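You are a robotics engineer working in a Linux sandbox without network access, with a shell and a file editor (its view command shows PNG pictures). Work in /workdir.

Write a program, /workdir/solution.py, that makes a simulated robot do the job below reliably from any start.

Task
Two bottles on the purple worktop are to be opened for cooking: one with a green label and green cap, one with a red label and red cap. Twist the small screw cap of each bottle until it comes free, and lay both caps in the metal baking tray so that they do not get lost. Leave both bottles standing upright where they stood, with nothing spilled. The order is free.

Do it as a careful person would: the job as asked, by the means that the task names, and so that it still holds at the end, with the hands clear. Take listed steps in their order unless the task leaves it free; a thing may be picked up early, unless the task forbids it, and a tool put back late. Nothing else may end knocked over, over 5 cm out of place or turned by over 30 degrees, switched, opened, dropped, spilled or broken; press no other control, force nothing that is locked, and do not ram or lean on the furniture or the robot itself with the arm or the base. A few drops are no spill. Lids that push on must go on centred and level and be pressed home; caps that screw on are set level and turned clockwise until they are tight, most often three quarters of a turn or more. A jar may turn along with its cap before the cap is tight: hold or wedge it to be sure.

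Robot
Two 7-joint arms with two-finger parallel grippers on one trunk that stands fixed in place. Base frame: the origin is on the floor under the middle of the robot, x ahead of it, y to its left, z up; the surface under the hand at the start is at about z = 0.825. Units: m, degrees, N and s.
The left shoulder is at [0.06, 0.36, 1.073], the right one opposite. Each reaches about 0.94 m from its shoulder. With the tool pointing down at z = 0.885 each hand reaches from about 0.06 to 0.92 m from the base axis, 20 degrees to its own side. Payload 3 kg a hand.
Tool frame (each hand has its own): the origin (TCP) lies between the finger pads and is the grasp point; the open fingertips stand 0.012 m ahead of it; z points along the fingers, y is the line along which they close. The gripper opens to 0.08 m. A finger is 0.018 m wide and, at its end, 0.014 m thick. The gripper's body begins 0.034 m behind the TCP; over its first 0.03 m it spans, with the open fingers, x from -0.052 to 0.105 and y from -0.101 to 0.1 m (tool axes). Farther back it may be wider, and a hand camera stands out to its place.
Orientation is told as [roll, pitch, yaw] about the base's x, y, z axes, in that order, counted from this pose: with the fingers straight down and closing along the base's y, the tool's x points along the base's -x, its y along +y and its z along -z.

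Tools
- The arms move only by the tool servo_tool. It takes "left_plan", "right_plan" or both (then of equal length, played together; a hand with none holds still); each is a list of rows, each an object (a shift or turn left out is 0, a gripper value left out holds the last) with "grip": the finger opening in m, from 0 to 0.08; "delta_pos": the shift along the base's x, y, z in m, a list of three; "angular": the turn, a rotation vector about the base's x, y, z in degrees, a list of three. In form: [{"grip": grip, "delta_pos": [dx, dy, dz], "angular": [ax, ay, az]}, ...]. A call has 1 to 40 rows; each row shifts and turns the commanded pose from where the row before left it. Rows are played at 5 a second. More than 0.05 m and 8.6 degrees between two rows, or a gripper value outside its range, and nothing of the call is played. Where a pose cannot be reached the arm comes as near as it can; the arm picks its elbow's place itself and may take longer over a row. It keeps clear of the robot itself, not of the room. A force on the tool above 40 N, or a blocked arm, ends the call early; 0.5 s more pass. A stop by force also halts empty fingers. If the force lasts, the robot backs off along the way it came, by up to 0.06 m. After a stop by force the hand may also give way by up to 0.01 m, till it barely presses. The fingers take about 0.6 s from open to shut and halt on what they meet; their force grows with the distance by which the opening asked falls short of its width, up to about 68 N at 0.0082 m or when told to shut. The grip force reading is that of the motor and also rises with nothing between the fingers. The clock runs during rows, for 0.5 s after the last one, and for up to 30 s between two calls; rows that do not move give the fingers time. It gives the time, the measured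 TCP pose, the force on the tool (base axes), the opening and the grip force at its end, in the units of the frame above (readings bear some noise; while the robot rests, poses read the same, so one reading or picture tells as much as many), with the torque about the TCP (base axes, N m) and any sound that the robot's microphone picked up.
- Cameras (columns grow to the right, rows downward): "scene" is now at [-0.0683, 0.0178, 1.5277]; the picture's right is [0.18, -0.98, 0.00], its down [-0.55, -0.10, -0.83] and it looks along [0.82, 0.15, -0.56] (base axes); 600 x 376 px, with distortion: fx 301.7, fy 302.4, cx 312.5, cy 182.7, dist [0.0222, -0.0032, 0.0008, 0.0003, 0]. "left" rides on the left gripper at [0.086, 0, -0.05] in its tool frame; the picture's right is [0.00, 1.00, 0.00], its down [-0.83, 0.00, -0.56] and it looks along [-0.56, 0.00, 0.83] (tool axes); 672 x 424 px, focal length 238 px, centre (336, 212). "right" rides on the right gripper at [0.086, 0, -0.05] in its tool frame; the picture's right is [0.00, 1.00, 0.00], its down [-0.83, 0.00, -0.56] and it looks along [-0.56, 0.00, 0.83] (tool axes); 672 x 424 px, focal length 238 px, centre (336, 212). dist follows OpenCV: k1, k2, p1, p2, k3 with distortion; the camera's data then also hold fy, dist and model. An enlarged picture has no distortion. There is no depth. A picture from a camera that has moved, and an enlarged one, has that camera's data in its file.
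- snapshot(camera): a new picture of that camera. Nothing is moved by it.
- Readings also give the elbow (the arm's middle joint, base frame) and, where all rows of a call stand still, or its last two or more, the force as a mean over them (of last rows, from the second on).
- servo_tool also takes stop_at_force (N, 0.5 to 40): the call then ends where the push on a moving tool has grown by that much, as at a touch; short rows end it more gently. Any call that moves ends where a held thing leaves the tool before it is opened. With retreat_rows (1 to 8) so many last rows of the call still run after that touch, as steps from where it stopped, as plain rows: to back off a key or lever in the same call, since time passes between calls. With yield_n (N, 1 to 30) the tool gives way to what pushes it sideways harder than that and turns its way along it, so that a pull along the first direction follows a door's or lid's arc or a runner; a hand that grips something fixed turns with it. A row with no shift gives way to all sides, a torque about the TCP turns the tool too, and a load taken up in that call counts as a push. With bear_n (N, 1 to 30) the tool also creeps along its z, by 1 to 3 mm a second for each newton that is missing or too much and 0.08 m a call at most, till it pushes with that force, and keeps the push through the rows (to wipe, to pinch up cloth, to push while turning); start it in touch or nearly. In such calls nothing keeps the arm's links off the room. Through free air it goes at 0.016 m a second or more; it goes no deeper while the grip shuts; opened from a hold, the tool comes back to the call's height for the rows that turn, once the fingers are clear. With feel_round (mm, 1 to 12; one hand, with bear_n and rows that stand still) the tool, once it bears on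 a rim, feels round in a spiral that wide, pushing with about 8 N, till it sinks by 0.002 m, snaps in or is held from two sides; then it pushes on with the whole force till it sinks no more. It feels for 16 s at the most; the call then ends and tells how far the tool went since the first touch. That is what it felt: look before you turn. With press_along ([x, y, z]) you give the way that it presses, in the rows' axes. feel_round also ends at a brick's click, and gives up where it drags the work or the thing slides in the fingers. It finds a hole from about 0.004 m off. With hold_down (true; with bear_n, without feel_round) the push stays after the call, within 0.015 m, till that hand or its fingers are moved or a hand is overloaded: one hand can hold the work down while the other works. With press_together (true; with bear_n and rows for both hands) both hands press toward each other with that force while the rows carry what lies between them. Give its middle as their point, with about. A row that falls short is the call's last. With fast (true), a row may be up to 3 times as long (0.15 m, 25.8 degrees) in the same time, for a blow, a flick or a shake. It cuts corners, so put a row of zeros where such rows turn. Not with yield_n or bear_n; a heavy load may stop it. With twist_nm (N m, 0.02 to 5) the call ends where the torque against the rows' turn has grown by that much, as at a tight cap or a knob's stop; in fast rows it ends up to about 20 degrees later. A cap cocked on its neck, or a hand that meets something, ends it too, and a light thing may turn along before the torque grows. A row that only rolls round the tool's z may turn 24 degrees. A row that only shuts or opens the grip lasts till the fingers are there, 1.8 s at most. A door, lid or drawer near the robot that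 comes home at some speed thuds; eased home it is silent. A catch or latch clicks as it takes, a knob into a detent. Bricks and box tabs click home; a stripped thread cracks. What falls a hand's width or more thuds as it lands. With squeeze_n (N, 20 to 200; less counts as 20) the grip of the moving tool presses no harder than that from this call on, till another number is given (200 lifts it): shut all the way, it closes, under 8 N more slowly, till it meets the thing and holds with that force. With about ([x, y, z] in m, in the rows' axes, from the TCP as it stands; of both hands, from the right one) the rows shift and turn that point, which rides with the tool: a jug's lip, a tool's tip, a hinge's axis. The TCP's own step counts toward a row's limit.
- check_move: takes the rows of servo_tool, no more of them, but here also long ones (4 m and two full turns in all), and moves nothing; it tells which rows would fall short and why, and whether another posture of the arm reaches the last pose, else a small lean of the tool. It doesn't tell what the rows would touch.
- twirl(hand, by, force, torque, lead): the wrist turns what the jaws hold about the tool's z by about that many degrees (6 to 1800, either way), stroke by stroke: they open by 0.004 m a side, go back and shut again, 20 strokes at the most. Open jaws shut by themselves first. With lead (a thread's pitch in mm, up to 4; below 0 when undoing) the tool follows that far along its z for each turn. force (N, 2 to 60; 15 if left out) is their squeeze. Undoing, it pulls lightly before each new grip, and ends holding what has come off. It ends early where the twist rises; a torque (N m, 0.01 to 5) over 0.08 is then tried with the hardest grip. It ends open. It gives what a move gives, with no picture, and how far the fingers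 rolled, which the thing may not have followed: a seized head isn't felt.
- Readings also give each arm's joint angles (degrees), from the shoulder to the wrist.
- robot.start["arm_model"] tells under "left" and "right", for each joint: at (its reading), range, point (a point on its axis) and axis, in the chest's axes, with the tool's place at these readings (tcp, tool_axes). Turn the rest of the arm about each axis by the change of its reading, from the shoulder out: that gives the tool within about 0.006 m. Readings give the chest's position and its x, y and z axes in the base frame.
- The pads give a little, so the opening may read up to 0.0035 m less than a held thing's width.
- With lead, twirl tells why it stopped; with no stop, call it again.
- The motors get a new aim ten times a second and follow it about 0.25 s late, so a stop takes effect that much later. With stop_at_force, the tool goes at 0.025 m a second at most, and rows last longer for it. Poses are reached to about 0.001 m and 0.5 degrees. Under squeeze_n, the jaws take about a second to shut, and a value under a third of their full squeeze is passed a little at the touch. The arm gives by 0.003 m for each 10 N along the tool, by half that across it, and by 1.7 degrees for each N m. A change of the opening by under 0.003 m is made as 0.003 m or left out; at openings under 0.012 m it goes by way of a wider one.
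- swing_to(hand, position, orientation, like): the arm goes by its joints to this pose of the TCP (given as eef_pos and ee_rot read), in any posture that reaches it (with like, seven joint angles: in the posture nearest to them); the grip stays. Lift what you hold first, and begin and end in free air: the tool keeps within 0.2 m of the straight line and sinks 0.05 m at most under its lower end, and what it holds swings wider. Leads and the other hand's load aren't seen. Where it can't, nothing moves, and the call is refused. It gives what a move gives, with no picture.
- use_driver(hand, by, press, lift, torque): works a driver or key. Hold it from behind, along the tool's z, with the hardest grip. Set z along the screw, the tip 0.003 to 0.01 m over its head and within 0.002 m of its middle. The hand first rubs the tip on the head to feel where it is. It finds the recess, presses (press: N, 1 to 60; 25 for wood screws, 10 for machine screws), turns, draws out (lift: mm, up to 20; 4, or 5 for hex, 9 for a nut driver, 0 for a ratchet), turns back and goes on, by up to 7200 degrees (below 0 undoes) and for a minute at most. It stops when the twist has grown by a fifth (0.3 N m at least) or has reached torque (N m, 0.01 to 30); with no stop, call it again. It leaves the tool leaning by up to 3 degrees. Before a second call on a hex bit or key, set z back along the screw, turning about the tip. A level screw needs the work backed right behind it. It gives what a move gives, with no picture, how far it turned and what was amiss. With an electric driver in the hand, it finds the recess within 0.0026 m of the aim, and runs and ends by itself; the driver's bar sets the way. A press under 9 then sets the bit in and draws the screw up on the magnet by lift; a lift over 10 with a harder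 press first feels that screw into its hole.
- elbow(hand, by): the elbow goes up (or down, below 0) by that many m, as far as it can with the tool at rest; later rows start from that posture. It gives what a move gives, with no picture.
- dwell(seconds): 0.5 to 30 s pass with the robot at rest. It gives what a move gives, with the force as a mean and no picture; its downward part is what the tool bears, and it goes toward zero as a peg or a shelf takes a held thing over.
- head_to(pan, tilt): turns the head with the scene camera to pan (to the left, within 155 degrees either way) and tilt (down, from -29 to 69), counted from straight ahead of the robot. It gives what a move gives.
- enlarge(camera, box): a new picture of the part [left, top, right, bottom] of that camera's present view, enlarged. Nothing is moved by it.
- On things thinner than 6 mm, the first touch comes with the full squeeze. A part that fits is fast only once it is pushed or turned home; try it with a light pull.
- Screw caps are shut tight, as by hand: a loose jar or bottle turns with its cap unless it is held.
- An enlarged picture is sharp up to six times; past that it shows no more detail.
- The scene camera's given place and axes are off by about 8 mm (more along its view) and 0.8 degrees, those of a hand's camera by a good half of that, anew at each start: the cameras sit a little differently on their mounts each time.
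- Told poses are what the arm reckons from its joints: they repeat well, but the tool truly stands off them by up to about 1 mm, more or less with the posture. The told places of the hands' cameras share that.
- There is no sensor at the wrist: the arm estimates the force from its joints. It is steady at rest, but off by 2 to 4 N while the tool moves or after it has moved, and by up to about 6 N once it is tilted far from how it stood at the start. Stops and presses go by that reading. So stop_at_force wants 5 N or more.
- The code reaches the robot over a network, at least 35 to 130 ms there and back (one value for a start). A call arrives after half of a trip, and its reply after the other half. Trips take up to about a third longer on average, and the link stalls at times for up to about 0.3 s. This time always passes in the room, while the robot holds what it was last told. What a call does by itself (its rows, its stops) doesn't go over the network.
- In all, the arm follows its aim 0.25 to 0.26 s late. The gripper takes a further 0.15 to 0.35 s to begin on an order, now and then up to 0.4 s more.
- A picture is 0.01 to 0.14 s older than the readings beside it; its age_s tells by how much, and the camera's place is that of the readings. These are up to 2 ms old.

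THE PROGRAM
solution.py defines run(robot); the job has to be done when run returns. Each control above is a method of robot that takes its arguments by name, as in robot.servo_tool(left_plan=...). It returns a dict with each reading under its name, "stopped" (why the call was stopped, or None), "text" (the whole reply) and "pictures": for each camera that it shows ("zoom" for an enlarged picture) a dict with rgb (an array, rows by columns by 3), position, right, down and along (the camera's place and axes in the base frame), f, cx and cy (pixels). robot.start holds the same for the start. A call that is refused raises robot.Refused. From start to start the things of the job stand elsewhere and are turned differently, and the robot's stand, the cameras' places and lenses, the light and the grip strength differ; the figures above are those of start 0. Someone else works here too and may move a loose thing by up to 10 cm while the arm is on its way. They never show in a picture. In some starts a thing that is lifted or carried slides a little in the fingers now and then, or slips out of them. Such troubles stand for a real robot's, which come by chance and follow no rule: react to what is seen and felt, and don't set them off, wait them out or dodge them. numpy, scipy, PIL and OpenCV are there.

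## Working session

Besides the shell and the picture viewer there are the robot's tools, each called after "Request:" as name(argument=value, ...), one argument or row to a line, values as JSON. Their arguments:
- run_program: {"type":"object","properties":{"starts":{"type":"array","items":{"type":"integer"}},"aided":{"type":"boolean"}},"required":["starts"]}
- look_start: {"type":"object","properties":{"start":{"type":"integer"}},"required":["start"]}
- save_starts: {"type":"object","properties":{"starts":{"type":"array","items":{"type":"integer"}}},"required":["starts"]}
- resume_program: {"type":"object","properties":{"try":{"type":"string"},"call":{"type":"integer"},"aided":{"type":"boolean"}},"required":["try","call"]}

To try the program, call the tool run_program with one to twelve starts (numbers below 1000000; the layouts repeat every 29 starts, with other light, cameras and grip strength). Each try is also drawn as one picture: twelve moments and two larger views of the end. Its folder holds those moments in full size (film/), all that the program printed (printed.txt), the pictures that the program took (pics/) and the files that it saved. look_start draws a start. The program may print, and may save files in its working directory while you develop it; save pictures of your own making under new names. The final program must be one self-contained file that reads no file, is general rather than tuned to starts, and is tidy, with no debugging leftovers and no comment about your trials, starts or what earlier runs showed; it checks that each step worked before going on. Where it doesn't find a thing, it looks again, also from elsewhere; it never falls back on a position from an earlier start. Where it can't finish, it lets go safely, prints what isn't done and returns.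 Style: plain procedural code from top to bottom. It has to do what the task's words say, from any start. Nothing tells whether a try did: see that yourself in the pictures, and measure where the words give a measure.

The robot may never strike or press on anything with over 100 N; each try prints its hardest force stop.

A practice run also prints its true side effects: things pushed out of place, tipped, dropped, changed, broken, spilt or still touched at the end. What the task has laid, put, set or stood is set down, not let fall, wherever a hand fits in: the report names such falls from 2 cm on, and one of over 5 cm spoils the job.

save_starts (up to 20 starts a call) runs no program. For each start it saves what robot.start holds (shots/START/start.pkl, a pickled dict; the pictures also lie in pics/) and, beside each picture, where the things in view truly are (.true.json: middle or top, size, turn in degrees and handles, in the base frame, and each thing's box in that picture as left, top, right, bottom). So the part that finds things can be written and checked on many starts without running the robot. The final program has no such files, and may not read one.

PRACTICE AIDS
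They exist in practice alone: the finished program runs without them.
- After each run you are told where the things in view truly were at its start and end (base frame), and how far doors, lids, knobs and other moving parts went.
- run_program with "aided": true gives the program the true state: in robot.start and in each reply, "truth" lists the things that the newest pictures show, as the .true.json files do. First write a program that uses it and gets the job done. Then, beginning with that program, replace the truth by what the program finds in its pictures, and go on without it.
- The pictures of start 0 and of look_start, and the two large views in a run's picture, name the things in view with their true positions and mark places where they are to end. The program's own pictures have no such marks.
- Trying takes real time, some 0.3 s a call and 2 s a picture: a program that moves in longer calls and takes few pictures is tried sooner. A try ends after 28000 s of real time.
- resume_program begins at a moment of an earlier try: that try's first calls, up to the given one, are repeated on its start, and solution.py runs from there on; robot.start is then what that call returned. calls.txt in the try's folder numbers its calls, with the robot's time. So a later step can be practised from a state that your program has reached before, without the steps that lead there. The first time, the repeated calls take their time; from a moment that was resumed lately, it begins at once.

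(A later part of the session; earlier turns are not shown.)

View /workdir/dev/a.png

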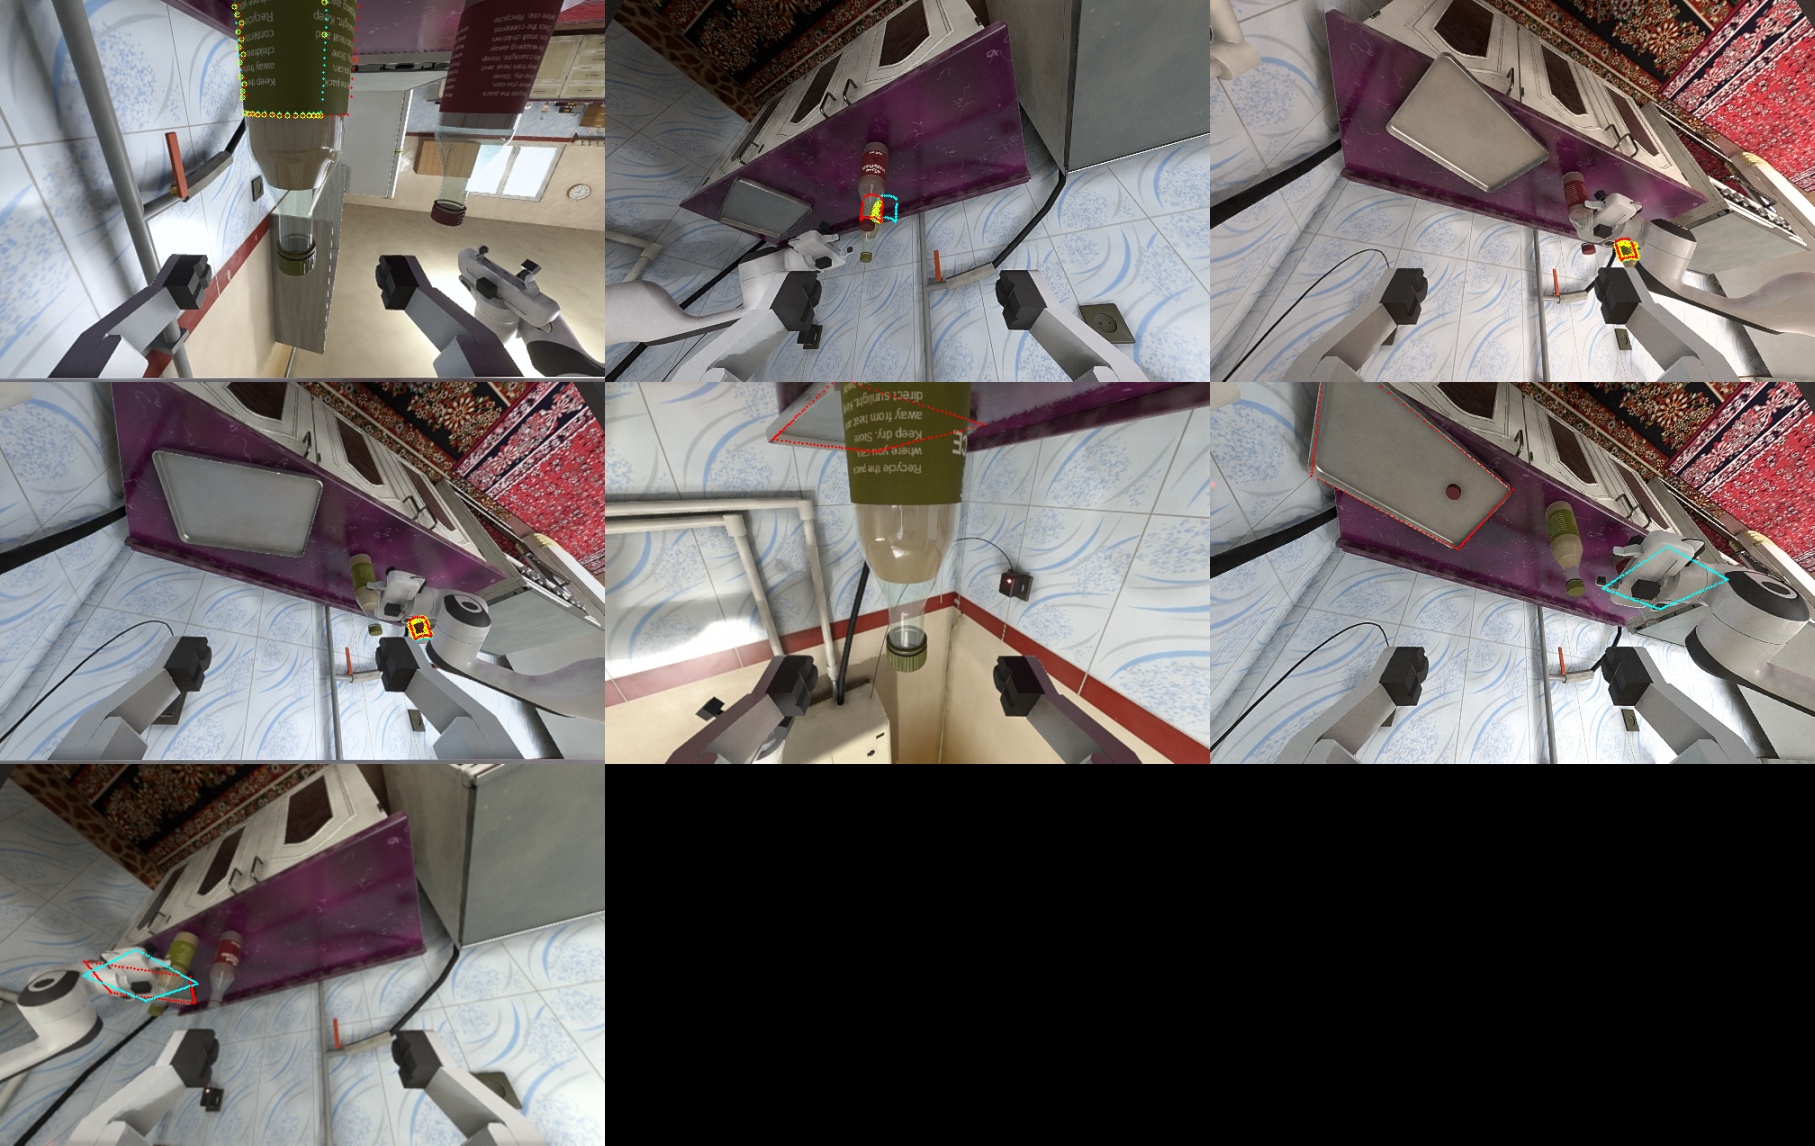

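```bash
cd /workdir && wc -l src/*.py && cat src/a_head.py src/b_see.py
```

```text
   68 src/a_head.py
  261 src/b_see.py
  109 src/c_arm.py
  226 src/d_plan.py
   71 src/e_move.py
  405 src/f_job.py
 1140 total
"""Unscrew the caps of the green and the red bottle and lay them in the baking tray.

The left hand holds a bottle by its body and sets it down where the right hand reaches the cap
from above. The right hand twists the cap off and lays it in the tray, and the bottle goes back
to its place. A bottle beyond the left hand's reach is fetched and put back by the right hand,
and one that is in the way is set aside meanwhile.
"""
import cv2
import numpy as np
from scipy.optimize import least_squares
from scipy.spatial.distance import cdist
from scipy.spatial.transform import Rotation

# The things of the job (m). Heights are counted from the worktop.
TOP = 0.825
BOTTLE_R, LABEL_LOW, LABEL_HIGH = 0.034, 0.037, 0.124
CAP_R, CAP_LOW, CAP_HIGH = 0.017, 0.235, 0.251
TRAY_HALF, TRAY_FLOOR = np.array([0.18, 0.13]), 0.004
COLOURS = ('green', 'red')
# A cord hangs in a loop over the worktop's right end; points on it, from the near right corner.
CORD_KNOTS = np.array([(0.55, 0.24, 0.35), (0.49, 0.21, 0.27), (0.42, 0.18, 0.245), (0.34, 0.145, 0.275),
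                       (0.27, 0.115, 0.375), (0.225, 0.095, 0.47), (0.17, 0.07, 0.66), (0.13, 0.05, 0.86)])
CORD = np.linspace(CORD_KNOTS[:-1], CORD_KNOTS[1:], 3, endpoint=False).reshape(-1, 3)

# Tool poses are [x, y, z, roll, pitch, yaw]. The right hand's views mirror the left hand's.
HANDS = ('left', 'right')
OTHER = {'green': 'red', 'red': 'green', 'left': 'right', 'right': 'left'}
MIRROR = {'left': np.ones(6), 'right': np.array([1, -1, 1, -1, 1, -1])}
LOOKOUT = np.array([0.44, 0.40, 1.28, 0, -18, -28])
SURVEY = np.array([[0.50, 0.36, 1.25, 0, 0, -45], [0.60, 0.30, 1.22, 0, 22, -10],
                   [0.52, 0.24, 1.25, 0, 0, 35], [0.48, 0.27, 1.22, -20, -12, 0]])
SURVEY_SHIFTS = np.array([[0, 0, 0, 0, 0, 0], [0.04, -0.04, 0.02, 0, -6, 0], [0.03, 0.06, 0.03, 0, 4, -8]])

# A bottle is held from the side, at the top of its straight part, with the hand camera below.
HOLD_Z, HOLD_PITCH, HOLD_SHORT, LIFT = TOP + 0.131, -78, 0.004, 0.014
STAND_OFF, BACK_OFF, ABOVE_Z, CLEAR_Z = 0.08, 0.025, TOP + 0.375, TOP + 0.415
# A cap is held from above, with the fingertips level with its lower edge.
CAP_GRIP, CAP_OPENING, CAP_LOOK_Z, CAP_TRAVEL_Z = 0.012, 0.055, TOP + 0.075, TOP + 0.305
BOTTLE_SQUEEZE, CAP_SQUEEZE = 62, 45
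SLIDE_PIXELS = 12  # how far a held bottle's label moves in the picture when it slides by 5 mm
ROUNDS = 9


class Trouble(Exception):
    """A step did not work out."""


def heading(degrees):
    a = np.radians(degrees)
    return np.stack([np.cos(a), np.sin(a)], -1)


def bearing(vector):
    return np.degrees(np.arctan2(vector[..., 1], vector[..., 0]))


def length(vector):
    return np.linalg.norm(vector, axis=-1)


def at_height(xy, z):
    xy = np.asarray(xy, float)
    return np.concatenate([xy, np.broadcast_to(np.asarray(z, float), xy.shape[:-1])[..., None]], -1)


def grid(low, high, step):
    axes = [np.arange(a, b + 1e-9, step) for a, b in zip(low, high)]
    return np.stack(np.meshgrid(*axes, indexing='ij'), -1)


# ---------------------------------------------------------------- pictures

def camera_axes(raw):
    return np.column_stack([raw['right'], raw['down'], raw['along']])


def matched_rays(raws):
    """Rows of (picture, other picture, ray, other ray) for features seen in two pictures."""
    sift = cv2.SIFT_create(nfeatures=2500, contrastThreshold=0.012, enable_precise_upscale=True)
    found = {}
    for i, raw in enumerate(raws):
        keys, desc = sift.detectAndCompute(cv2.cvtColor(raw['rgb'], cv2.COLOR_RGB2GRAY), None)
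        if len(keys) > 10:
            uv = np.array([k.pt for k in keys]) + 0.5
            rays = at_height((uv - [raw['cx'], raw['cy']]) / raw['f'], 1.0)
            found[i] = rays / np.linalg.norm(rays, axis=1, keepdims=True), np.sqrt(desc / desc.sum(1, keepdims=True))
    rows = []
    for i, j in [(i, j) for i in found for j in found if j < i]:
        for best, second in cv2.BFMatcher().knnMatch(found[i][1], found[j][1], k=2):
            a, b = found[i][0][best.queryIdx], found[j][0][best.trainIdx]
            if best.distance < 0.8 * second.distance and np.linalg.norm(a - b) > 0.02:
                rows.append([i, j, *a, *b])
    return np.array(rows).reshape(-1, 8)


def calibrate(raws):
    """How a hand camera truly sits on its mount, and its colour cast; None if the views don't tell."""
    axes = np.array([camera_axes(raw) for raw in raws])
    places = np.array([raw['position'] for raw in raws])

    def miss(offset, rows):
        turned, moved = axes @ Rotation.from_rotvec(offset[3:]).as_matrix(), places + axes @ offset[:3]
        i, j = rows[:, 0].astype(int), rows[:, 1].astype(int)
        a = np.einsum('nij,nj->ni', turned[i], rows[:, 2:5])
        b = np.einsum('nij,nj->ni', turned[j], rows[:, 5:8])
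        na, nb = np.cross(moved[i] - moved[j], a), np.cross(moved[i] - moved[j], b)
        return raws[0]['f'] * np.sum(na * b, 1) / np.sqrt(np.sum(na ** 2 + nb ** 2, 1) + 1e-12)

    offset = np.zeros(6)
    rows = matched_rays(raws)
    rows = rows[np.abs(miss(offset, rows)) < 8]
    if len(rows) < 300:
        return None
    for scale in (2.0, 0.4):
        offset = least_squares(miss, offset, args=(rows,), loss='cauchy', f_scale=scale,
                               x_scale=0.01, bounds=(-0.04, 0.04)).x
    if np.median(np.abs(miss(offset, rows))) > 0.4:
        return None
    pixels = np.concatenate([raw['rgb'][::3, ::3].reshape(-1, 3) for raw in raws]).astype(float)
    most = pixels.max(1)
    pale = pixels[(most > 70) & (most < 250) & (np.ptp(pixels, axis=1) < 0.25 * most)]
    return {'offset': offset, 'cast': np.median(pale / pale.mean(1, keepdims=True), axis=0)}


def ramp(value, zero, one):
    return np.clip((value - zero) / (one - zero), 0, 1)


def develop(raw, mount):
    """A picture with its true camera pose and a soft mask for each colour that matters."""
    image = (raw['rgb'] / mount['cast'] / 255).astype(np.float32)
    hue, sat, val = cv2.split(cv2.cvtColor(cv2.GaussianBlur(image, (0, 0), 0.8), cv2.COLOR_RGB2HSV))
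    hue = (hue + 180) % 360 - 180
    lit = ramp(val, 0.04, 0.08)
    grey = lit * ramp(sat, 0.28, 0.18) * (1 - ramp(sat, 0.08, 0.14) * ramp(np.abs(hue + 45), 45, 30))
    grey[int(raw['cy']) + 45:] = 0  # the hand's own fingers fill the lower part
    axes = camera_axes(raw)
    return {'image': image, 'f': raw['f'], 'centre': np.array([raw['cx'], raw['cy']]) - 0.5,
            'place': raw['position'] + axes @ mount['offset'][:3],
            'axes': axes @ Rotation.from_rotvec(mount['offset'][3:]).as_matrix(),
            'green': lit * ramp(sat, 0.28, 0.40) * ramp(hue, 41, 47) * ramp(hue, 90, 75),
            'red': lit * ramp(sat, 0.36, 0.46) * ramp(hue, -17, -11) * ramp(hue, 12, 6),
            'pale green': lit * ramp(sat, 0.14, 0.21) * ramp(hue, 44, 50) * ramp(hue, 75, 65),
            'pale red': lit * ramp(sat, 0.14, 0.21) * ramp(np.abs(hue + 1), 12, 7),
            'purple': lit * ramp(sat, 0.10, 0.20) * ramp(hue, -85, -65) * ramp(hue, -12, -20),
            'grey': grey}


def project(pic, points):
    local = (points - pic['place']) @ pic['axes']
    uv = pic['f'] * local[..., :2] / np.maximum(local[..., 2:], 0.01) + pic['centre']
    return np.where(local[..., 2:] > 0.01, uv, -1000.0)


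def sample(image, uv):
    """The image's values at a two-dimensional array of pixel places; 0 outside of it."""
    return cv2.remap(image.astype(np.float32), np.clip(uv, -1000, 5000).astype(np.float32), None, cv2.INTER_LINEAR)


def in_frame(pic, uv, border=3):
    return np.all((uv > border) & (uv < np.array(pic['image'].shape[1::-1]) - 1 - border), axis=-1)


def plan_view(pics, mask, cells, z):
    """A colour mask on a level grid: its mean over the pictures that show each cell."""
    uvs = [project(pic, at_height(cells, z)) for pic in pics]
    total = sum(sample(pic[mask], uv) for pic, uv in zip(pics, uvs))
    return total / np.maximum(sum(in_frame(pic, uv, 0) * 1.0 for pic, uv in zip(pics, uvs)), 1)


# ---------------------------------------------------------------- finding things

def find_worktop(pics):
    """The near right and far left corner of the worktop's free surface, or None."""
    cells = grid((0.3, -1.0), (1.3, 1.0), 0.005)
    purple = (plan_view(pics, 'purple', cells, TOP) > 0.4).astype(np.uint8)
    count, parts, stats, _ = cv2.connectedComponentsWithStats(purple)
    if count < 2 or stats[1:, cv2.CC_STAT_AREA].max() * 0.005 ** 2 < 0.2:
        return None
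    top = parts == 1 + stats[1:, cv2.CC_STAT_AREA].argmax()
    rows, columns = np.flatnonzero(top.sum(1) > 60), np.flatnonzero(top.sum(0) > 12)
    upstand = [0.05, 0.0]
    return np.array([cells[rows[0], columns[0]], cells[rows[-1], columns[-1]] - upstand])


def round_points(pic, xy, radius, angles, heights):
    """Points on upright cylinders at xy; the angles count from the side that faces the camera."""
    facing = bearing(pic['place'][:2] - xy)
    ring = xy[..., None, :] + np.asarray(radius)[..., None] * heading(facing[..., None] + angles)
    return at_height(ring, TOP + heights)


def outline(pic, place, part):
    """Pixels on the outline of a label or cap, and the outward direction at each.

    The place is the bottle's (x, y) and how much higher than usual the part sits.
    """
    radius, low, high = (BOTTLE_R, LABEL_LOW, LABEL_HIGH) if part == 'label' else (CAP_R, CAP_LOW, CAP_HIGH)
    xy, low, high = place[:2], low + place[2], high + place[2]
    graze = np.degrees(np.arccos(min(radius / max(length(pic['place'][:2] - xy), 1e-6), 0.9)))
    side, arc = np.linspace(0.12, 0.88, 14), np.linspace(-0.8, 0.8, 14)
    lines = [(np.full(14, sign * graze), low + (high - low) * side) for sign in (1, -1)]
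    if part == 'label':
        lines += [(graze * arc, np.full(14, h)) for h in (low, high)]
    else:
        lines += [(180 + (180 - graze) * (arc + shift), np.full(14, high)) for shift in (-0.03, 0.03)]
    middle = project(pic, round_points(pic, xy, radius, np.zeros(1), (low + high) / 2))
    uv = np.array([project(pic, round_points(pic, xy, radius, *line)) for line in lines])
    normal = np.gradient(uv, axis=1)[..., ::-1] * [1, -1]
    normal /= length(normal)[..., None] + 1e-9
    normal *= np.sign(np.sum(normal * (uv - middle), axis=(1, 2)))[:, None, None]
    return uv.reshape(-1, 2), normal.reshape(-1, 2)


def edges_near(image, mask, uv, normal, reach):
    """Where a mask's colour ends along each normal, within reach pixels; and where that is clear."""
    gap = 10
    steps = np.arange(-reach - gap / 4, reach + gap / 4 + 0.01, 0.25)
    path = uv[:, None] + steps[:, None] * normal[:, None]
    inside, rgb = sample(mask, path), sample(image, path)
    change = length(rgb[:, gap + 3:3 - gap] - rgb[:, gap - 3:-3 - gap])
    ends = np.clip(inside[:, :-2 * gap] - inside[:, 2 * gap:], 0, 1)
    best = np.argmax(change * ends, axis=1)
    each = np.arange(len(uv))
    return path[each, best + gap], ends[each, best] > 0.4


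def fit_round(pics, colour, xy, part, rise=0.0):
    """Fit a label's or cap's outline. Gives its place and, per picture, the share of it that fits."""
    place = at_height(xy, rise)
    middle = at_height(xy, TOP + (LABEL_HIGH / 1.5 if part == 'label' else CAP_HIGH))
    pixels = [max((middle - pic['place']) @ pic['axes'][:, 2], 0.04) / pic['f'] for pic in pics]
    masks = [cv2.morphologyEx(pic[colour], cv2.MORPH_CLOSE, np.ones((2 * int(0.003 / pixel) + 1,) * 2))  # hides print
             for pic, pixel in zip(pics, pixels)]
    for reach in (0.008, 0.004, 0.002, 0.002):
        marks = []
        for pic, mask, pixel in zip(pics, masks, pixels):
            uv, normal = outline(pic, place, part)
            edge, clear = edges_near(pic['image'], mask, uv, normal, max(reach / pixel, 2.0))
            marks.append((pic, edge, normal / max(1, 0.0008 / pixel), clear, in_frame(pic, uv)))
        clear, shown = (np.array([mark[k] for mark in marks]) for k in (3, 4))

        def miss(guess):
            return np.array([np.sum((outline(pic, guess, part)[0] - edge) * way, 1) for pic, edge, way, *_ in marks])

        place = least_squares(lambda guess: np.append(miss(guess)[clear & shown], [(guess[2] - rise) / 0.001] * 4),
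                              place, loss='cauchy', f_scale=300 * reach, x_scale=0.001, max_nfev=15).x
    return place, np.sum((np.abs(miss(place)) < 1.3) & clear & shown, 1) / np.maximum(shown.sum(1), 40)


def find_bottle(pics, colour, low, high):
    """Where the bottle with this label stands between two corners; None if it isn't seen."""
    cells = grid(low, high, 0.006).reshape(-1, 2)
    angles, heights = np.meshgrid([-55, -28, 0, 28, 55], np.linspace(LABEL_LOW + 0.008, LABEL_HIGH - 0.008, 5))
    around = np.array([(BOTTLE_R + 0.012, a, h) for a in (-85, 85) for h in (0.05, 0.08, 0.11)]
                      + [(BOTTLE_R, a, h) for a in (-30, 0, 30) for h in (LABEL_LOW - 0.014, LABEL_HIGH + 0.014)])
    score = np.zeros(len(cells))
    for pic in pics:
        inside = sample(pic[colour], project(pic, round_points(pic, cells, BOTTLE_R, angles.ravel(), heights.ravel())))
        outside = sample(pic[colour], project(pic, round_points(pic, cells, *around.T)))
        score += np.maximum(inside.mean(1) - 1.5 * outside.mean(1), 0)
    place, fits = fit_round(pics, colour, cells[score.argmax()], 'label')
    debug('find_bottle', colour, place * 1000, round(score.max(), 2), fits.max().round(2))
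    return place[:2] if score.max() > 0.35 and fits.max() > 0.55 and abs(place[2]) < 0.006 else None


def label_edge(pic, colour):
    """The picture row at which the label of a held bottle ends; it changes when the bottle slides."""
    middle = int(pic['centre'][0])
    strip = cv2.morphologyEx(pic[colour][:, middle - 40:middle + 40], cv2.MORPH_CLOSE, np.ones((15, 15)))
    debug('label_edge', np.argmax(np.cumsum(strip.mean(1) - 0.4)))
    return np.argmax(np.cumsum(strip.mean(1) - 0.4))


def cap_is_on(pics, colour, xy):
    """Whether a cap of this colour sits on the neck of the bottle at xy, as most pictures have it."""
    radii, angles, heights = np.meshgrid([0.4 * CAP_R, CAP_R], [-40, 0, 40], np.linspace(CAP_LOW + 0.005, CAP_HIGH, 4))
    uvs = [project(pic, round_points(pic, xy[None], radii.ravel(), angles.ravel(), heights.ravel())) for pic in pics]
    shares = [sample(pic[colour], uv).mean() for pic, uv in zip(pics, uvs) if in_frame(pic, uv).all()]
    debug('cap_is_on', colour, np.median(shares), len(shares))
    return bool(shares) and np.median(shares) > 0.25


def find_cap(pics, colour, low, high):
    """Where a cap of this colour lies between two corners: a small spot of it on its own; or None."""
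    cells = grid(low, high, 0.003)
    apart = length(grid((-0.045, -0.045), (0.045, 0.045), 0.003))
    bands = apart < 0.016, (apart > 0.032) & (apart < 0.045)
    disc, ring = (band.astype(np.float32) / band.sum() for band in bands)
    total, views = 0.0, 0
    for pic in pics:
        uv = project(pic, at_height(cells, TOP + 0.013))
        mask = sample(pic[f'pale {colour}'], uv)  # glare makes a cap's top pale
        total += np.maximum(cv2.filter2D(mask, -1, disc - 2 * ring, borderType=cv2.BORDER_CONSTANT), 0)
        views += in_frame(pic, uv)
    score = cv2.GaussianBlur(total / np.maximum(views, (len(pics) + 1) // 2), (0, 0), 2)
    debug('find_cap', colour, cells.reshape(-1, 2)[score.argmax()], round(score.max(), 2))
    return cells.reshape(-1, 2)[score.argmax()] if score.max() > 0.38 else None


def tray_inset(tray, xy):
    """How far inside the tray's rim points lie (below 0: outside)."""
    local = (xy - tray[:2]) @ np.column_stack([heading(tray[2]), heading(tray[2] + 90)])
    over = np.abs(local) - TRAY_HALF
    return -np.linalg.norm(np.maximum(over, 0), axis=-1) - np.minimum(over.max(-1), 0)


def find_tray(pics, worktop, expected=None):
    """The tray's middle and turn as (x, y, degrees): a grey rectangle with purple around it; or None.

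    An expected pose stands unless another one fits clearly better.
    """
    cells = grid(worktop[0], worktop[1], 0.006)
    grey, purple = (plan_view(pics, mask, cells, TOP + 0.015).astype(np.float32) for mask in ('grey', 'purple'))
    patch, turns = grid((-0.27, -0.27), (0.27, 0.27), 0.006), np.arange(0, 180, 3)
    scores = []
    for turn in turns:
        inset = tray_inset(np.array([0, 0, turn]), patch)
        floor, rim, beyond = (band.astype(np.float32) / band.sum() for band in
                              (inset > 0, (inset > 0) & (inset < 0.04), (inset < 0) & (inset > -0.04)))
        scores.append(cv2.filter2D(grey - purple, -1, floor + rim - beyond, borderType=cv2.BORDER_CONSTANT) / 3)
    scores = np.array(scores)
    turn, row, column = np.unravel_index(scores.argmax(), scores.shape)
    if expected is not None:
        alike = scores[np.abs((turns - expected[2] + 90) % 180 - 90) < 4][:, length(cells - expected[:2]) < 0.015]
        debug('find_tray', round(scores.max(), 2), round(scores.max() - alike.max(initial=-1), 2))
        if alike.max(initial=-1) > scores.max() - 0.07:
            return expected
    return at_height(cells[row, column], turns[turn]) if scores.max() > 0.4 else None
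```

```bash
cd /workdir && cat src/f_job.py
```

```text
# ---------------------------------------------------------------- taking stock

def to_lookout(robot, cell, hand):
    """From high up, bring an arm to its lookout in its usual posture."""
    try:
        swing(robot, cell, hand, LOOKOUT * MIRROR[hand], cell['lookout'][hand])
    except robot.Refused:
        move(robot, cell, hand, LOOKOUT * MIRROR[hand])


def survey_views(robot, cell, shift):
    """Pictures of the worktop from several poses of each hand, which end at their lookouts."""
    raws = {hand: [] for hand in HANDS}
    for pose in SURVEY + shift:
        for hand in HANDS:
            move(robot, cell, hand, pose * MIRROR[hand])
            raws[hand].append(snapshot(robot, hand))
    for hand in HANDS:
        to_lookout(robot, cell, hand)
        raws[hand].append(snapshot(robot, hand))
    return raws


def note_bottle(cell, colour, pics):
    """Find a bottle and its cap in the survey's pictures."""
    bottle = cell['bottles'][colour]
    xy = find_bottle(pics, colour, *cell['worktop'])
    bottle['seen'] = xy is not None
    if xy is None:
        return
    bottle['at'] = xy
    if bottle['away']:  # its place may have been taken meanwhile; then the nearest free one has to do
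        spots = bottle['home'] + grid((-0.1, -0.1), (0.1, 0.1), 0.005).reshape(-1, 2)
        room = np.minimum(-tray_inset(cell['tray'], spots),
                          length(spots - cell['bottles'][OTHER[colour]]['home']) - BOTTLE_R) - BOTTLE_R
        bottle['home'] = spots[(length(spots - bottle['home']) + (room < 0.005)).argmin()]
        bottle['away'] = not at_home(bottle)
    else:
        bottle['home'] = xy
    on, lying = cap_is_on(pics, colour, xy), find_cap(pics, colour, *cell['worktop'])
    if on != (lying is not None):
        bottle['capped'] = on
    if lying is not None and not bottle['capped'] and colour not in cell['held caps'].values():
        cell['loose'][colour] = lying


def take_stock(robot, cell, shift):
    """Find the worktop, the tray, the bottles and the caps."""
    raws = survey_views(robot, cell, shift)
    for hand in HANDS:
        cell['mounts'][hand] = cell['mounts'][hand] or calibrate([robot.start['pictures'][hand]] + raws[hand])
        if not cell['mounts'][hand]:
            raise Trouble(f'the {hand} camera shows too little')
    pics = [develop(raw, cell['mounts'][hand]) for hand in HANDS for raw in raws[hand]]
    worktop = find_worktop(pics)
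    tray = None if worktop is None else find_tray(pics, worktop)
    if tray is None:
        raise Trouble('the worktop with the tray is not seen')
    cell.update(worktop=worktop, tray=tray, loose={})
    for colour in COLOURS:
        note_bottle(cell, colour, pics)
    debug('stock', worktop.ravel(), tray, cell['bottles'], cell['loose'])


def note_changes(cell, pics, colours=COLOURS):
    """Note where the bottles and the tray are now. Gives the names of those that have been moved."""
    moved = []
    for colour in colours:
        bottle = cell['bottles'][colour]
        xy = find_bottle(pics, colour, bottle['at'] - 0.13, bottle['at'] + 0.13)
        if xy is not None and length(xy - bottle['at']) > 0.02:
            bottle['at'] = xy
            moved.append(f'the {colour} bottle')
    tray = find_tray(pics, cell['worktop'], cell['tray'])
    if tray is not None and tray is not cell['tray']:
        cell['loose'] = {colour: xy + (tray - cell['tray'])[:2] * cap_in_tray(cell, colour)
                         for colour, xy in cell['loose'].items()}
        cell['tray'] = tray
        moved.append('the tray')
    return moved


def watch(robot, cell, hands, colours=COLOURS):
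    """Check with these hands' cameras that nothing has been moved."""
    moved = note_changes(cell, [look(robot, cell, hand) for hand in hands], colours)
    if moved:
        raise Trouble(f'{moved[0]} has been moved')


def cap_in_tray(cell, colour):
    return colour in cell['loose'] and bool(tray_inset(cell['tray'], cell['loose'][colour]) > 0.015)


# ---------------------------------------------------------------- bottles

def sight(robot, cell, hand, colour, stop):
    """The stop at which the bottle right in front of the hand truly stands."""
    pic = look(robot, cell, hand)
    guesses = [stop[:2] + ahead * heading(stop[2]) for ahead in (0, 0.01, -0.01)]
    place, fits = max((fit_round([pic], colour, xy, 'label') for xy in guesses), key=lambda fit: fit[1][0])
    debug('sight', place * 1000, fits, (place[:2] - stop[:2]) * 1000)
    if fits[0] < 0.25 or length(place[:2] - stop[:2]) > 0.02:
        raise Trouble(f'the {colour} bottle is not in front of the hand')
    return at_height(place[:2], stop[2])


def close_in(robot, cell, hand, colour, stop, backs):
    """Step up to a bottle by sight and grip it. Gives the stop at which it is held."""
    for back in backs:
        stop = sight(robot, cell, hand, colour, stop)
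        cell['way back'][hand] = way_up(cell['arms'][hand], stop, max(back, BACK_OFF))
        move(robot, cell, hand, hold_pose(stop, back), 0.008)
    bottle = cell['bottles'][colour]
    bottle.update(at=stop[:2], home=bottle['home'] if bottle['away'] else stop[:2], away=True)
    if abs(grip(robot, cell, hand, 0.0, BOTTLE_SQUEEZE) - 2 * BOTTLE_R) > 0.01:
        raise Trouble(f'the {colour} bottle is not in the fingers')
    return stop


def take_bottle(robot, cell, trip):
    """Come down beside a bottle, watching it on the way, and grip it."""
    hand, stop = trip['hand'], trip['stops'][0]
    beside, above, high = way_up(cell['arms'][hand], stop, STAND_OFF)
    watch(robot, cell, HANDS)
    swing(robot, cell, hand, high, trip['first'])
    cell['way back'][hand] = [above, high]
    for pose in np.linspace(above, beside, 5):
        move(robot, cell, hand, pose, 0.012)
        watch(robot, cell, (hand, OTHER[hand]))
    return close_in(robot, cell, hand, trip['colour'], stop, (0.05, BACK_OFF, 0.0))


def set_down(robot, cell, hand):
    """Lower a held bottle until the worktop bears it."""
    play(robot, cell, hand, at_level(cell['aim'][hand], HOLD_Z - 0.002), 0.0012, stop_at_force=12)


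def let_go(robot, cell, hand, stop):
    """Open the fingers round a standing bottle and draw them back a little."""
    grip(robot, cell, hand, 0.08)
    move(robot, cell, hand, hold_pose(stop, BACK_OFF), 0.005)


def haul(robot, cell, hand, colour, stop, goal):
    """Carry the held bottle just above the worktop toward a goal, in stages, and set it down.

    Gives the stop reached, and whether the bottle still sits in the fingers as it did.
    """
    bottle = cell['bottles'][colour]
    edge = label_edge(look(robot, cell, hand), colour)
    stopped = play(robot, cell, hand, hold_pose(stop, z=HOLD_Z + LIFT), 0.004)
    for stage in np.linspace(stop, goal, 2 + int(length((goal - stop) / [0.08, 0.08, 30])))[1:]:
        if stopped or abs(label_edge(look(robot, cell, hand), colour) - edge) > SLIDE_PIXELS:
            break
        watch(robot, cell, [OTHER[hand]], [OTHER[colour]])
        stopped = play(robot, cell, hand, hold_pose(stage, z=HOLD_Z + LIFT), 0.005, stop_at_force=7)
        reached = stop_of(cell['aim'][hand])
        bottle.update(at=reached[:2], turned=bottle['turned'] + reached[2] - stop[2])
        cell['way back'][hand] = way_up(cell['arms'][hand], reached, BACK_OFF)
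        stop = reached
    set_down(robot, cell, hand)
    return stop, abs(label_edge(look(robot, cell, hand), colour) - edge) <= SLIDE_PIXELS


def carry(robot, cell, hand, colour, stop, goal):
    """Bring the held bottle to a goal and stand it there. Whenever it has slid it is gripped anew."""
    for _ in range(8):
        if length((goal - stop)[:2]) < 0.005 and abs(goal[2] - stop[2]) < 3:
            return stop
        stop, firm = haul(robot, cell, hand, colour, stop, goal)
        if not firm:
            let_go(robot, cell, hand, stop)
            stop = close_in(robot, cell, hand, colour, stop, [0.0])
    raise Trouble(f'the {colour} bottle does not get to its goal')


def withdraw(robot, cell, hand):
    """Stand a held bottle down, let go of all but a freed cap, and go back to the lookout."""
    if not holds_cap(cell, hand):
        cell['held caps'].pop(hand, None)
    if not cell['way back'][hand]:
        return
    sideways, opening = cell['aim'][hand][4] < -45, reading(cell, hand, 'grip_width')
    if sideways and opening < 0.075:
        set_down(robot, cell, hand)
        grip(robot, cell, hand, 0.08)
    elif opening < 0.05 and hand not in cell['held caps']:
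        grip(robot, cell, hand, CAP_OPENING)
    while cell['way back'][hand]:
        pose = np.concatenate([cell['way back'][hand][0][:3], cell['aim'][hand][3:]])
        far = length((pose - cell['aim'][hand])[:3])
        if far > 0.004 and play(robot, cell, hand, pose, min(far / 5, 0.025)):
            raise Trouble(f'the {hand} hand was stopped on its way back')
        del cell['way back'][hand][0]
    if not sideways:
        if hand not in cell['held caps']:
            grip(robot, cell, hand, 0.08)
        play(robot, cell, hand, LOOKOUT * MIRROR[hand], 0.03)
    to_lookout(robot, cell, hand)


# ---------------------------------------------------------------- caps

def holds_cap(cell, hand):
    return 0.01 < reading(cell, hand, 'grip_width') < 2 * CAP_R + 0.004


def twist_off(robot, cell, colour):
    """With the bottle held by the left hand, unscrew its cap with the right and lift it clear."""
    bottle = cell['bottles'][colour]
    yaw = bearing(bottle['at'] - cell['arms']['right']['point'][0, :2]) - 80
    above = top_pose(bottle['at'], CAP_TRAVEL_Z - 0.015, yaw)
    cell['way back']['right'] = [above]
    pics = []
    for turn in (80, 0):
        move(robot, cell, 'right', above + [0, 0, 0, 0, 0, turn])
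        pics.append(look(robot, cell, 'right'))
    place, fits = max((fit_round(pics, colour, bottle['at'], 'cap', rise) for rise in (0, 0.007, 0.014)),
                      key=lambda fit: fit[1].max() - 10 * abs(fit[0][2]))
    debug('cap', place * 1000, fits, (place[:2] - bottle['at']) * 1000)
    if fits.max() < 0.4 or length(place[:2] - bottle['at']) > 0.008:
        raise Trouble(f'the {colour} cap is not seen on the held bottle')
    pose = top_pose(place[:2], TOP + CAP_LOW + CAP_GRIP + max(place[2], 0), yaw)
    for squeeze, force in ((CAP_SQUEEZE, 25), (65, 50)):
        move(robot, cell, 'right', pose, 0.008)
        grip(robot, cell, 'right', 0.0, squeeze)
        if not holds_cap(cell, 'right'):
            raise Trouble(f'the {colour} cap is not in the fingers')
        move(robot, cell, 'right', pose + [0, 0, 0.0005, 0, 0, 60])
        wrist = reading(cell, 'right', 'joint angles')[6]
        cell['now'] = robot.twirl(hand='right', by=-900, force=force, lead=-3)
        cell['aim']['right'][5] += wrist - reading(cell, 'right', 'joint angles')[6]
        cell['aim']['right'] = measured(cell, 'right')
        if 'come off' in str(cell['now']['stopped']):
            break
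        grip(robot, cell, 'right', CAP_OPENING)
    grip(robot, cell, 'right', 0.0, CAP_SQUEEZE)
    if play(robot, cell, 'right', at_level(cell['aim']['right'], pose[2] + 0.03), 0.003, stop_at_force=15):
        raise Trouble(f'the {colour} cap does not lift off')
    bottle['capped'], cell['held caps']['right'] = False, colour
    move(robot, cell, 'right', at_level(cell['aim']['right'], CAP_TRAVEL_Z), 0.015)


def touch_down(robot, cell, hand, z):
    """Lower the fingers gently to a height or till they touch. Gives how far above it they are."""
    move(robot, cell, hand, at_level(cell['aim'][hand], TOP + 0.05), 0.008)
    for _ in range(3):
        play(robot, cell, hand, at_level(cell['aim'][hand], z), 0.0012, stop_at_force=6)
        if measured(cell, hand)[2] < z + 0.012:
            break
    return measured(cell, hand)[2] - z


def lay_cap(robot, cell, hand):
    """Lay the held cap in the tray or, if the hand does not reach there, on the worktop."""
    colour, moved, blocked = cell['held caps'][hand], [], []
    for _ in range(5):
        if not holds_cap(cell, hand):
            raise Trouble(f'the {colour} cap has left the fingers')
        way = way_down(cell, hand, *laying_spots(cell, hand, blocked))
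        if way is None:
            raise Trouble(f'the {hand} hand finds no free way down')
        high, low = way
        cell['way back'][hand] = [high]
        move(robot, cell, hand, high, 0.025)
        changes = note_changes(cell, [look(robot, cell, hand)])
        if changes:
            moved += changes
            continue
        move(robot, cell, hand, low, 0.02)
        cell['way back'][hand] = [low, high]
        in_tray = tray_inset(cell['tray'], low[:2]) > 0
        ground = low[:2] + grid((-0.035, -0.035), (0.035, 0.035), 0.005)
        clear = not in_tray or plan_view([look(robot, cell, hand)], 'purple', ground, TOP).mean() < 0.05
        # An early touch means something lies there; one at the next spot too, that the cap has slid down.
        if clear and touch_down(robot, cell, hand, TOP + CAP_GRIP - 0.001) < (0.024 if blocked else 0.014):
            break
        blocked.append(low[:2])
        for pose in (low, high):
            move(robot, cell, hand, pose, 0.02)
    else:
        raise Trouble(f'there is no clear place for the {colour} cap')
    grip(robot, cell, hand, CAP_OPENING)
    del cell['held caps'][hand]
    move(robot, cell, hand, low, 0.01)
    xy = find_cap([look(robot, cell, hand)], colour, low[:2] - 0.06, low[:2] + 0.06)
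    if xy is None or not in_tray:
        raise Trouble(f'the {colour} cap is not seen in the tray')
    cell['loose'][colour] = xy
    cell['laid'].add(colour)
    withdraw(robot, cell, hand)
    if moved:
        raise Trouble(f'{moved[0]} has been moved')


def fetch_cap(robot, cell, colour):
    """Pick up a cap that has dropped and lay it in the tray."""
    spot = cell['loose'][colour]
    cell['laid'].add(colour)
    for hand in ('right', 'left'):
        way = way_down(cell, hand, spot[None], [0.0])
        if way:
            break
    else:
        raise Trouble(f'neither hand gets at the {colour} cap')
    high, low = way
    cell['way back'][hand] = [high]
    move(robot, cell, hand, high)
    watch(robot, cell, HANDS)
    grip(robot, cell, hand, CAP_OPENING)
    move(robot, cell, hand, low, 0.02)
    xy = find_cap([look(robot, cell, hand)], colour, spot - 0.06, spot + 0.06)
    if xy is None or length(xy - spot) > 0.025:
        raise Trouble(f'the {colour} cap is not under the hand')
    low[:2] = xy
    cell['way back'][hand] = [low, high]
    move(robot, cell, hand, low, 0.008)
    floor = TOP + TRAY_FLOOR * (tray_inset(cell['tray'], xy) > 0)
    if touch_down(robot, cell, hand, floor + CAP_GRIP + 0.003) > 0.006:
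        raise Trouble(f'the fingers do not get round the {colour} cap')
    grip(robot, cell, hand, 0.0, CAP_SQUEEZE)
    if not holds_cap(cell, hand):
        raise Trouble(f'the {colour} cap is not in the fingers')
    cell['held caps'][hand] = colour
    del cell['loose'][colour]
    for pose in (low, high):
        move(robot, cell, hand, pose, 0.012)
    lay_cap(robot, cell, hand)


# ---------------------------------------------------------------- the job

def make_trip(robot, cell, trip):
    """Take a bottle, bring it to the trip's stops, open it at the first if it is to be, and let go."""
    hand, colour = trip['hand'], trip['colour']
    bottle = cell['bottles'][colour]
    cell['failed'][hand].append(trip['stops'][0])  # counts as failed until the bottle is held
    stop = take_bottle(robot, cell, trip)
    cell['failed'][hand].pop()
    for number, planned in enumerate(trip['stops'][1:]):
        place = next(xy for xy in (bottle['home'], stop[:2], planned[:2]) if length(planned[:2] - xy) < 0.012)
        stop = carry(robot, cell, hand, colour, stop, at_height(place, planned[2]))
        if trip['uncap'] and number == 0:
            twist_off(robot, cell, colour)
            lay_cap(robot, cell, 'right')
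    let_go(robot, cell, hand, stop)
    bottle['at'] = sight(robot, cell, hand, colour, stop)[:2]
    bottle['away'] = not at_home(bottle)
    withdraw(robot, cell, hand)
    if length(bottle['at'] - stop[:2]) > 0.01:
        raise Trouble(f'the {colour} bottle did not stay where it was set down')


def left_to_do(cell):
    """What is not done yet, in words."""
    undone = []
    for colour, bottle in cell['bottles'].items():
        checks = [(bottle['seen'], 'bottle is not seen standing'), (not bottle['away'], 'bottle is not in its place'),
                  (not bottle['capped'], 'bottle is not open'), (cap_in_tray(cell, colour), 'cap is not in the tray')]
        undone += [f'the {colour} {fault}' for good, fault in checks if not good]
    return undone


def caps_to_fetch(cell):
    """Caps that lie outside the tray, or fell into it."""
    return [colour for colour in cell['loose'] if colour not in cell['laid'] or not cap_in_tray(cell, colour)]


def work(robot, cell):
    """Do what is left of the job, going by the last survey."""
    if not all(bottle['seen'] for bottle in cell['bottles'].values()):
        raise Trouble('a bottle is not seen standing')
    trips = plan_job(cell)
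    debug('plan', show(trips))
    for trip in trips:
        make_trip(robot, cell, trip)
    for colour in caps_to_fetch(cell):
        fetch_cap(robot, cell, colour)


def run(robot):
    start = robot.start
    cell = {'now': start, 'arms': {hand: arm_model(start, hand) for hand in HANDS},
            'aim': {hand: np.concatenate([start[f'{hand}_eef_pos'], start[f'{hand}_ee_rot']]) for hand in HANDS},
            'way back': {hand: [] for hand in HANDS}, 'failed': {hand: [] for hand in HANDS},
            'mounts': dict.fromkeys(HANDS), 'loose': {}, 'held caps': {}, 'laid': set(),
            'bottles': {colour: {'seen': False, 'capped': True, 'away': False, 'turned': 0.0} for colour in COLOURS}}
    cell['lookout'] = {hand: posture(cell, hand, (LOOKOUT * MIRROR[hand])[None])[0][0] for hand in HANDS}
    for attempt in range(ROUNDS):
        try:
            for hand in ('right', 'left'):
                withdraw(robot, cell, hand)
            take_stock(robot, cell, SURVEY_SHIFTS[attempt % len(SURVEY_SHIFTS)])
            for hand in list(cell['held caps']):
                lay_cap(robot, cell, hand)
            if not left_to_do(cell) and not caps_to_fetch(cell):
                break
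            if attempt < ROUNDS - 1:
                work(robot, cell)
        except (Trouble, robot.Refused) as trouble:
            print(f'Looking again, as {trouble}.')
    undone = left_to_do(cell)
    print('Not done: ' + '; '.join(undone) + '.' if undone else 'Both bottles are open and their caps lie in the tray.')
```

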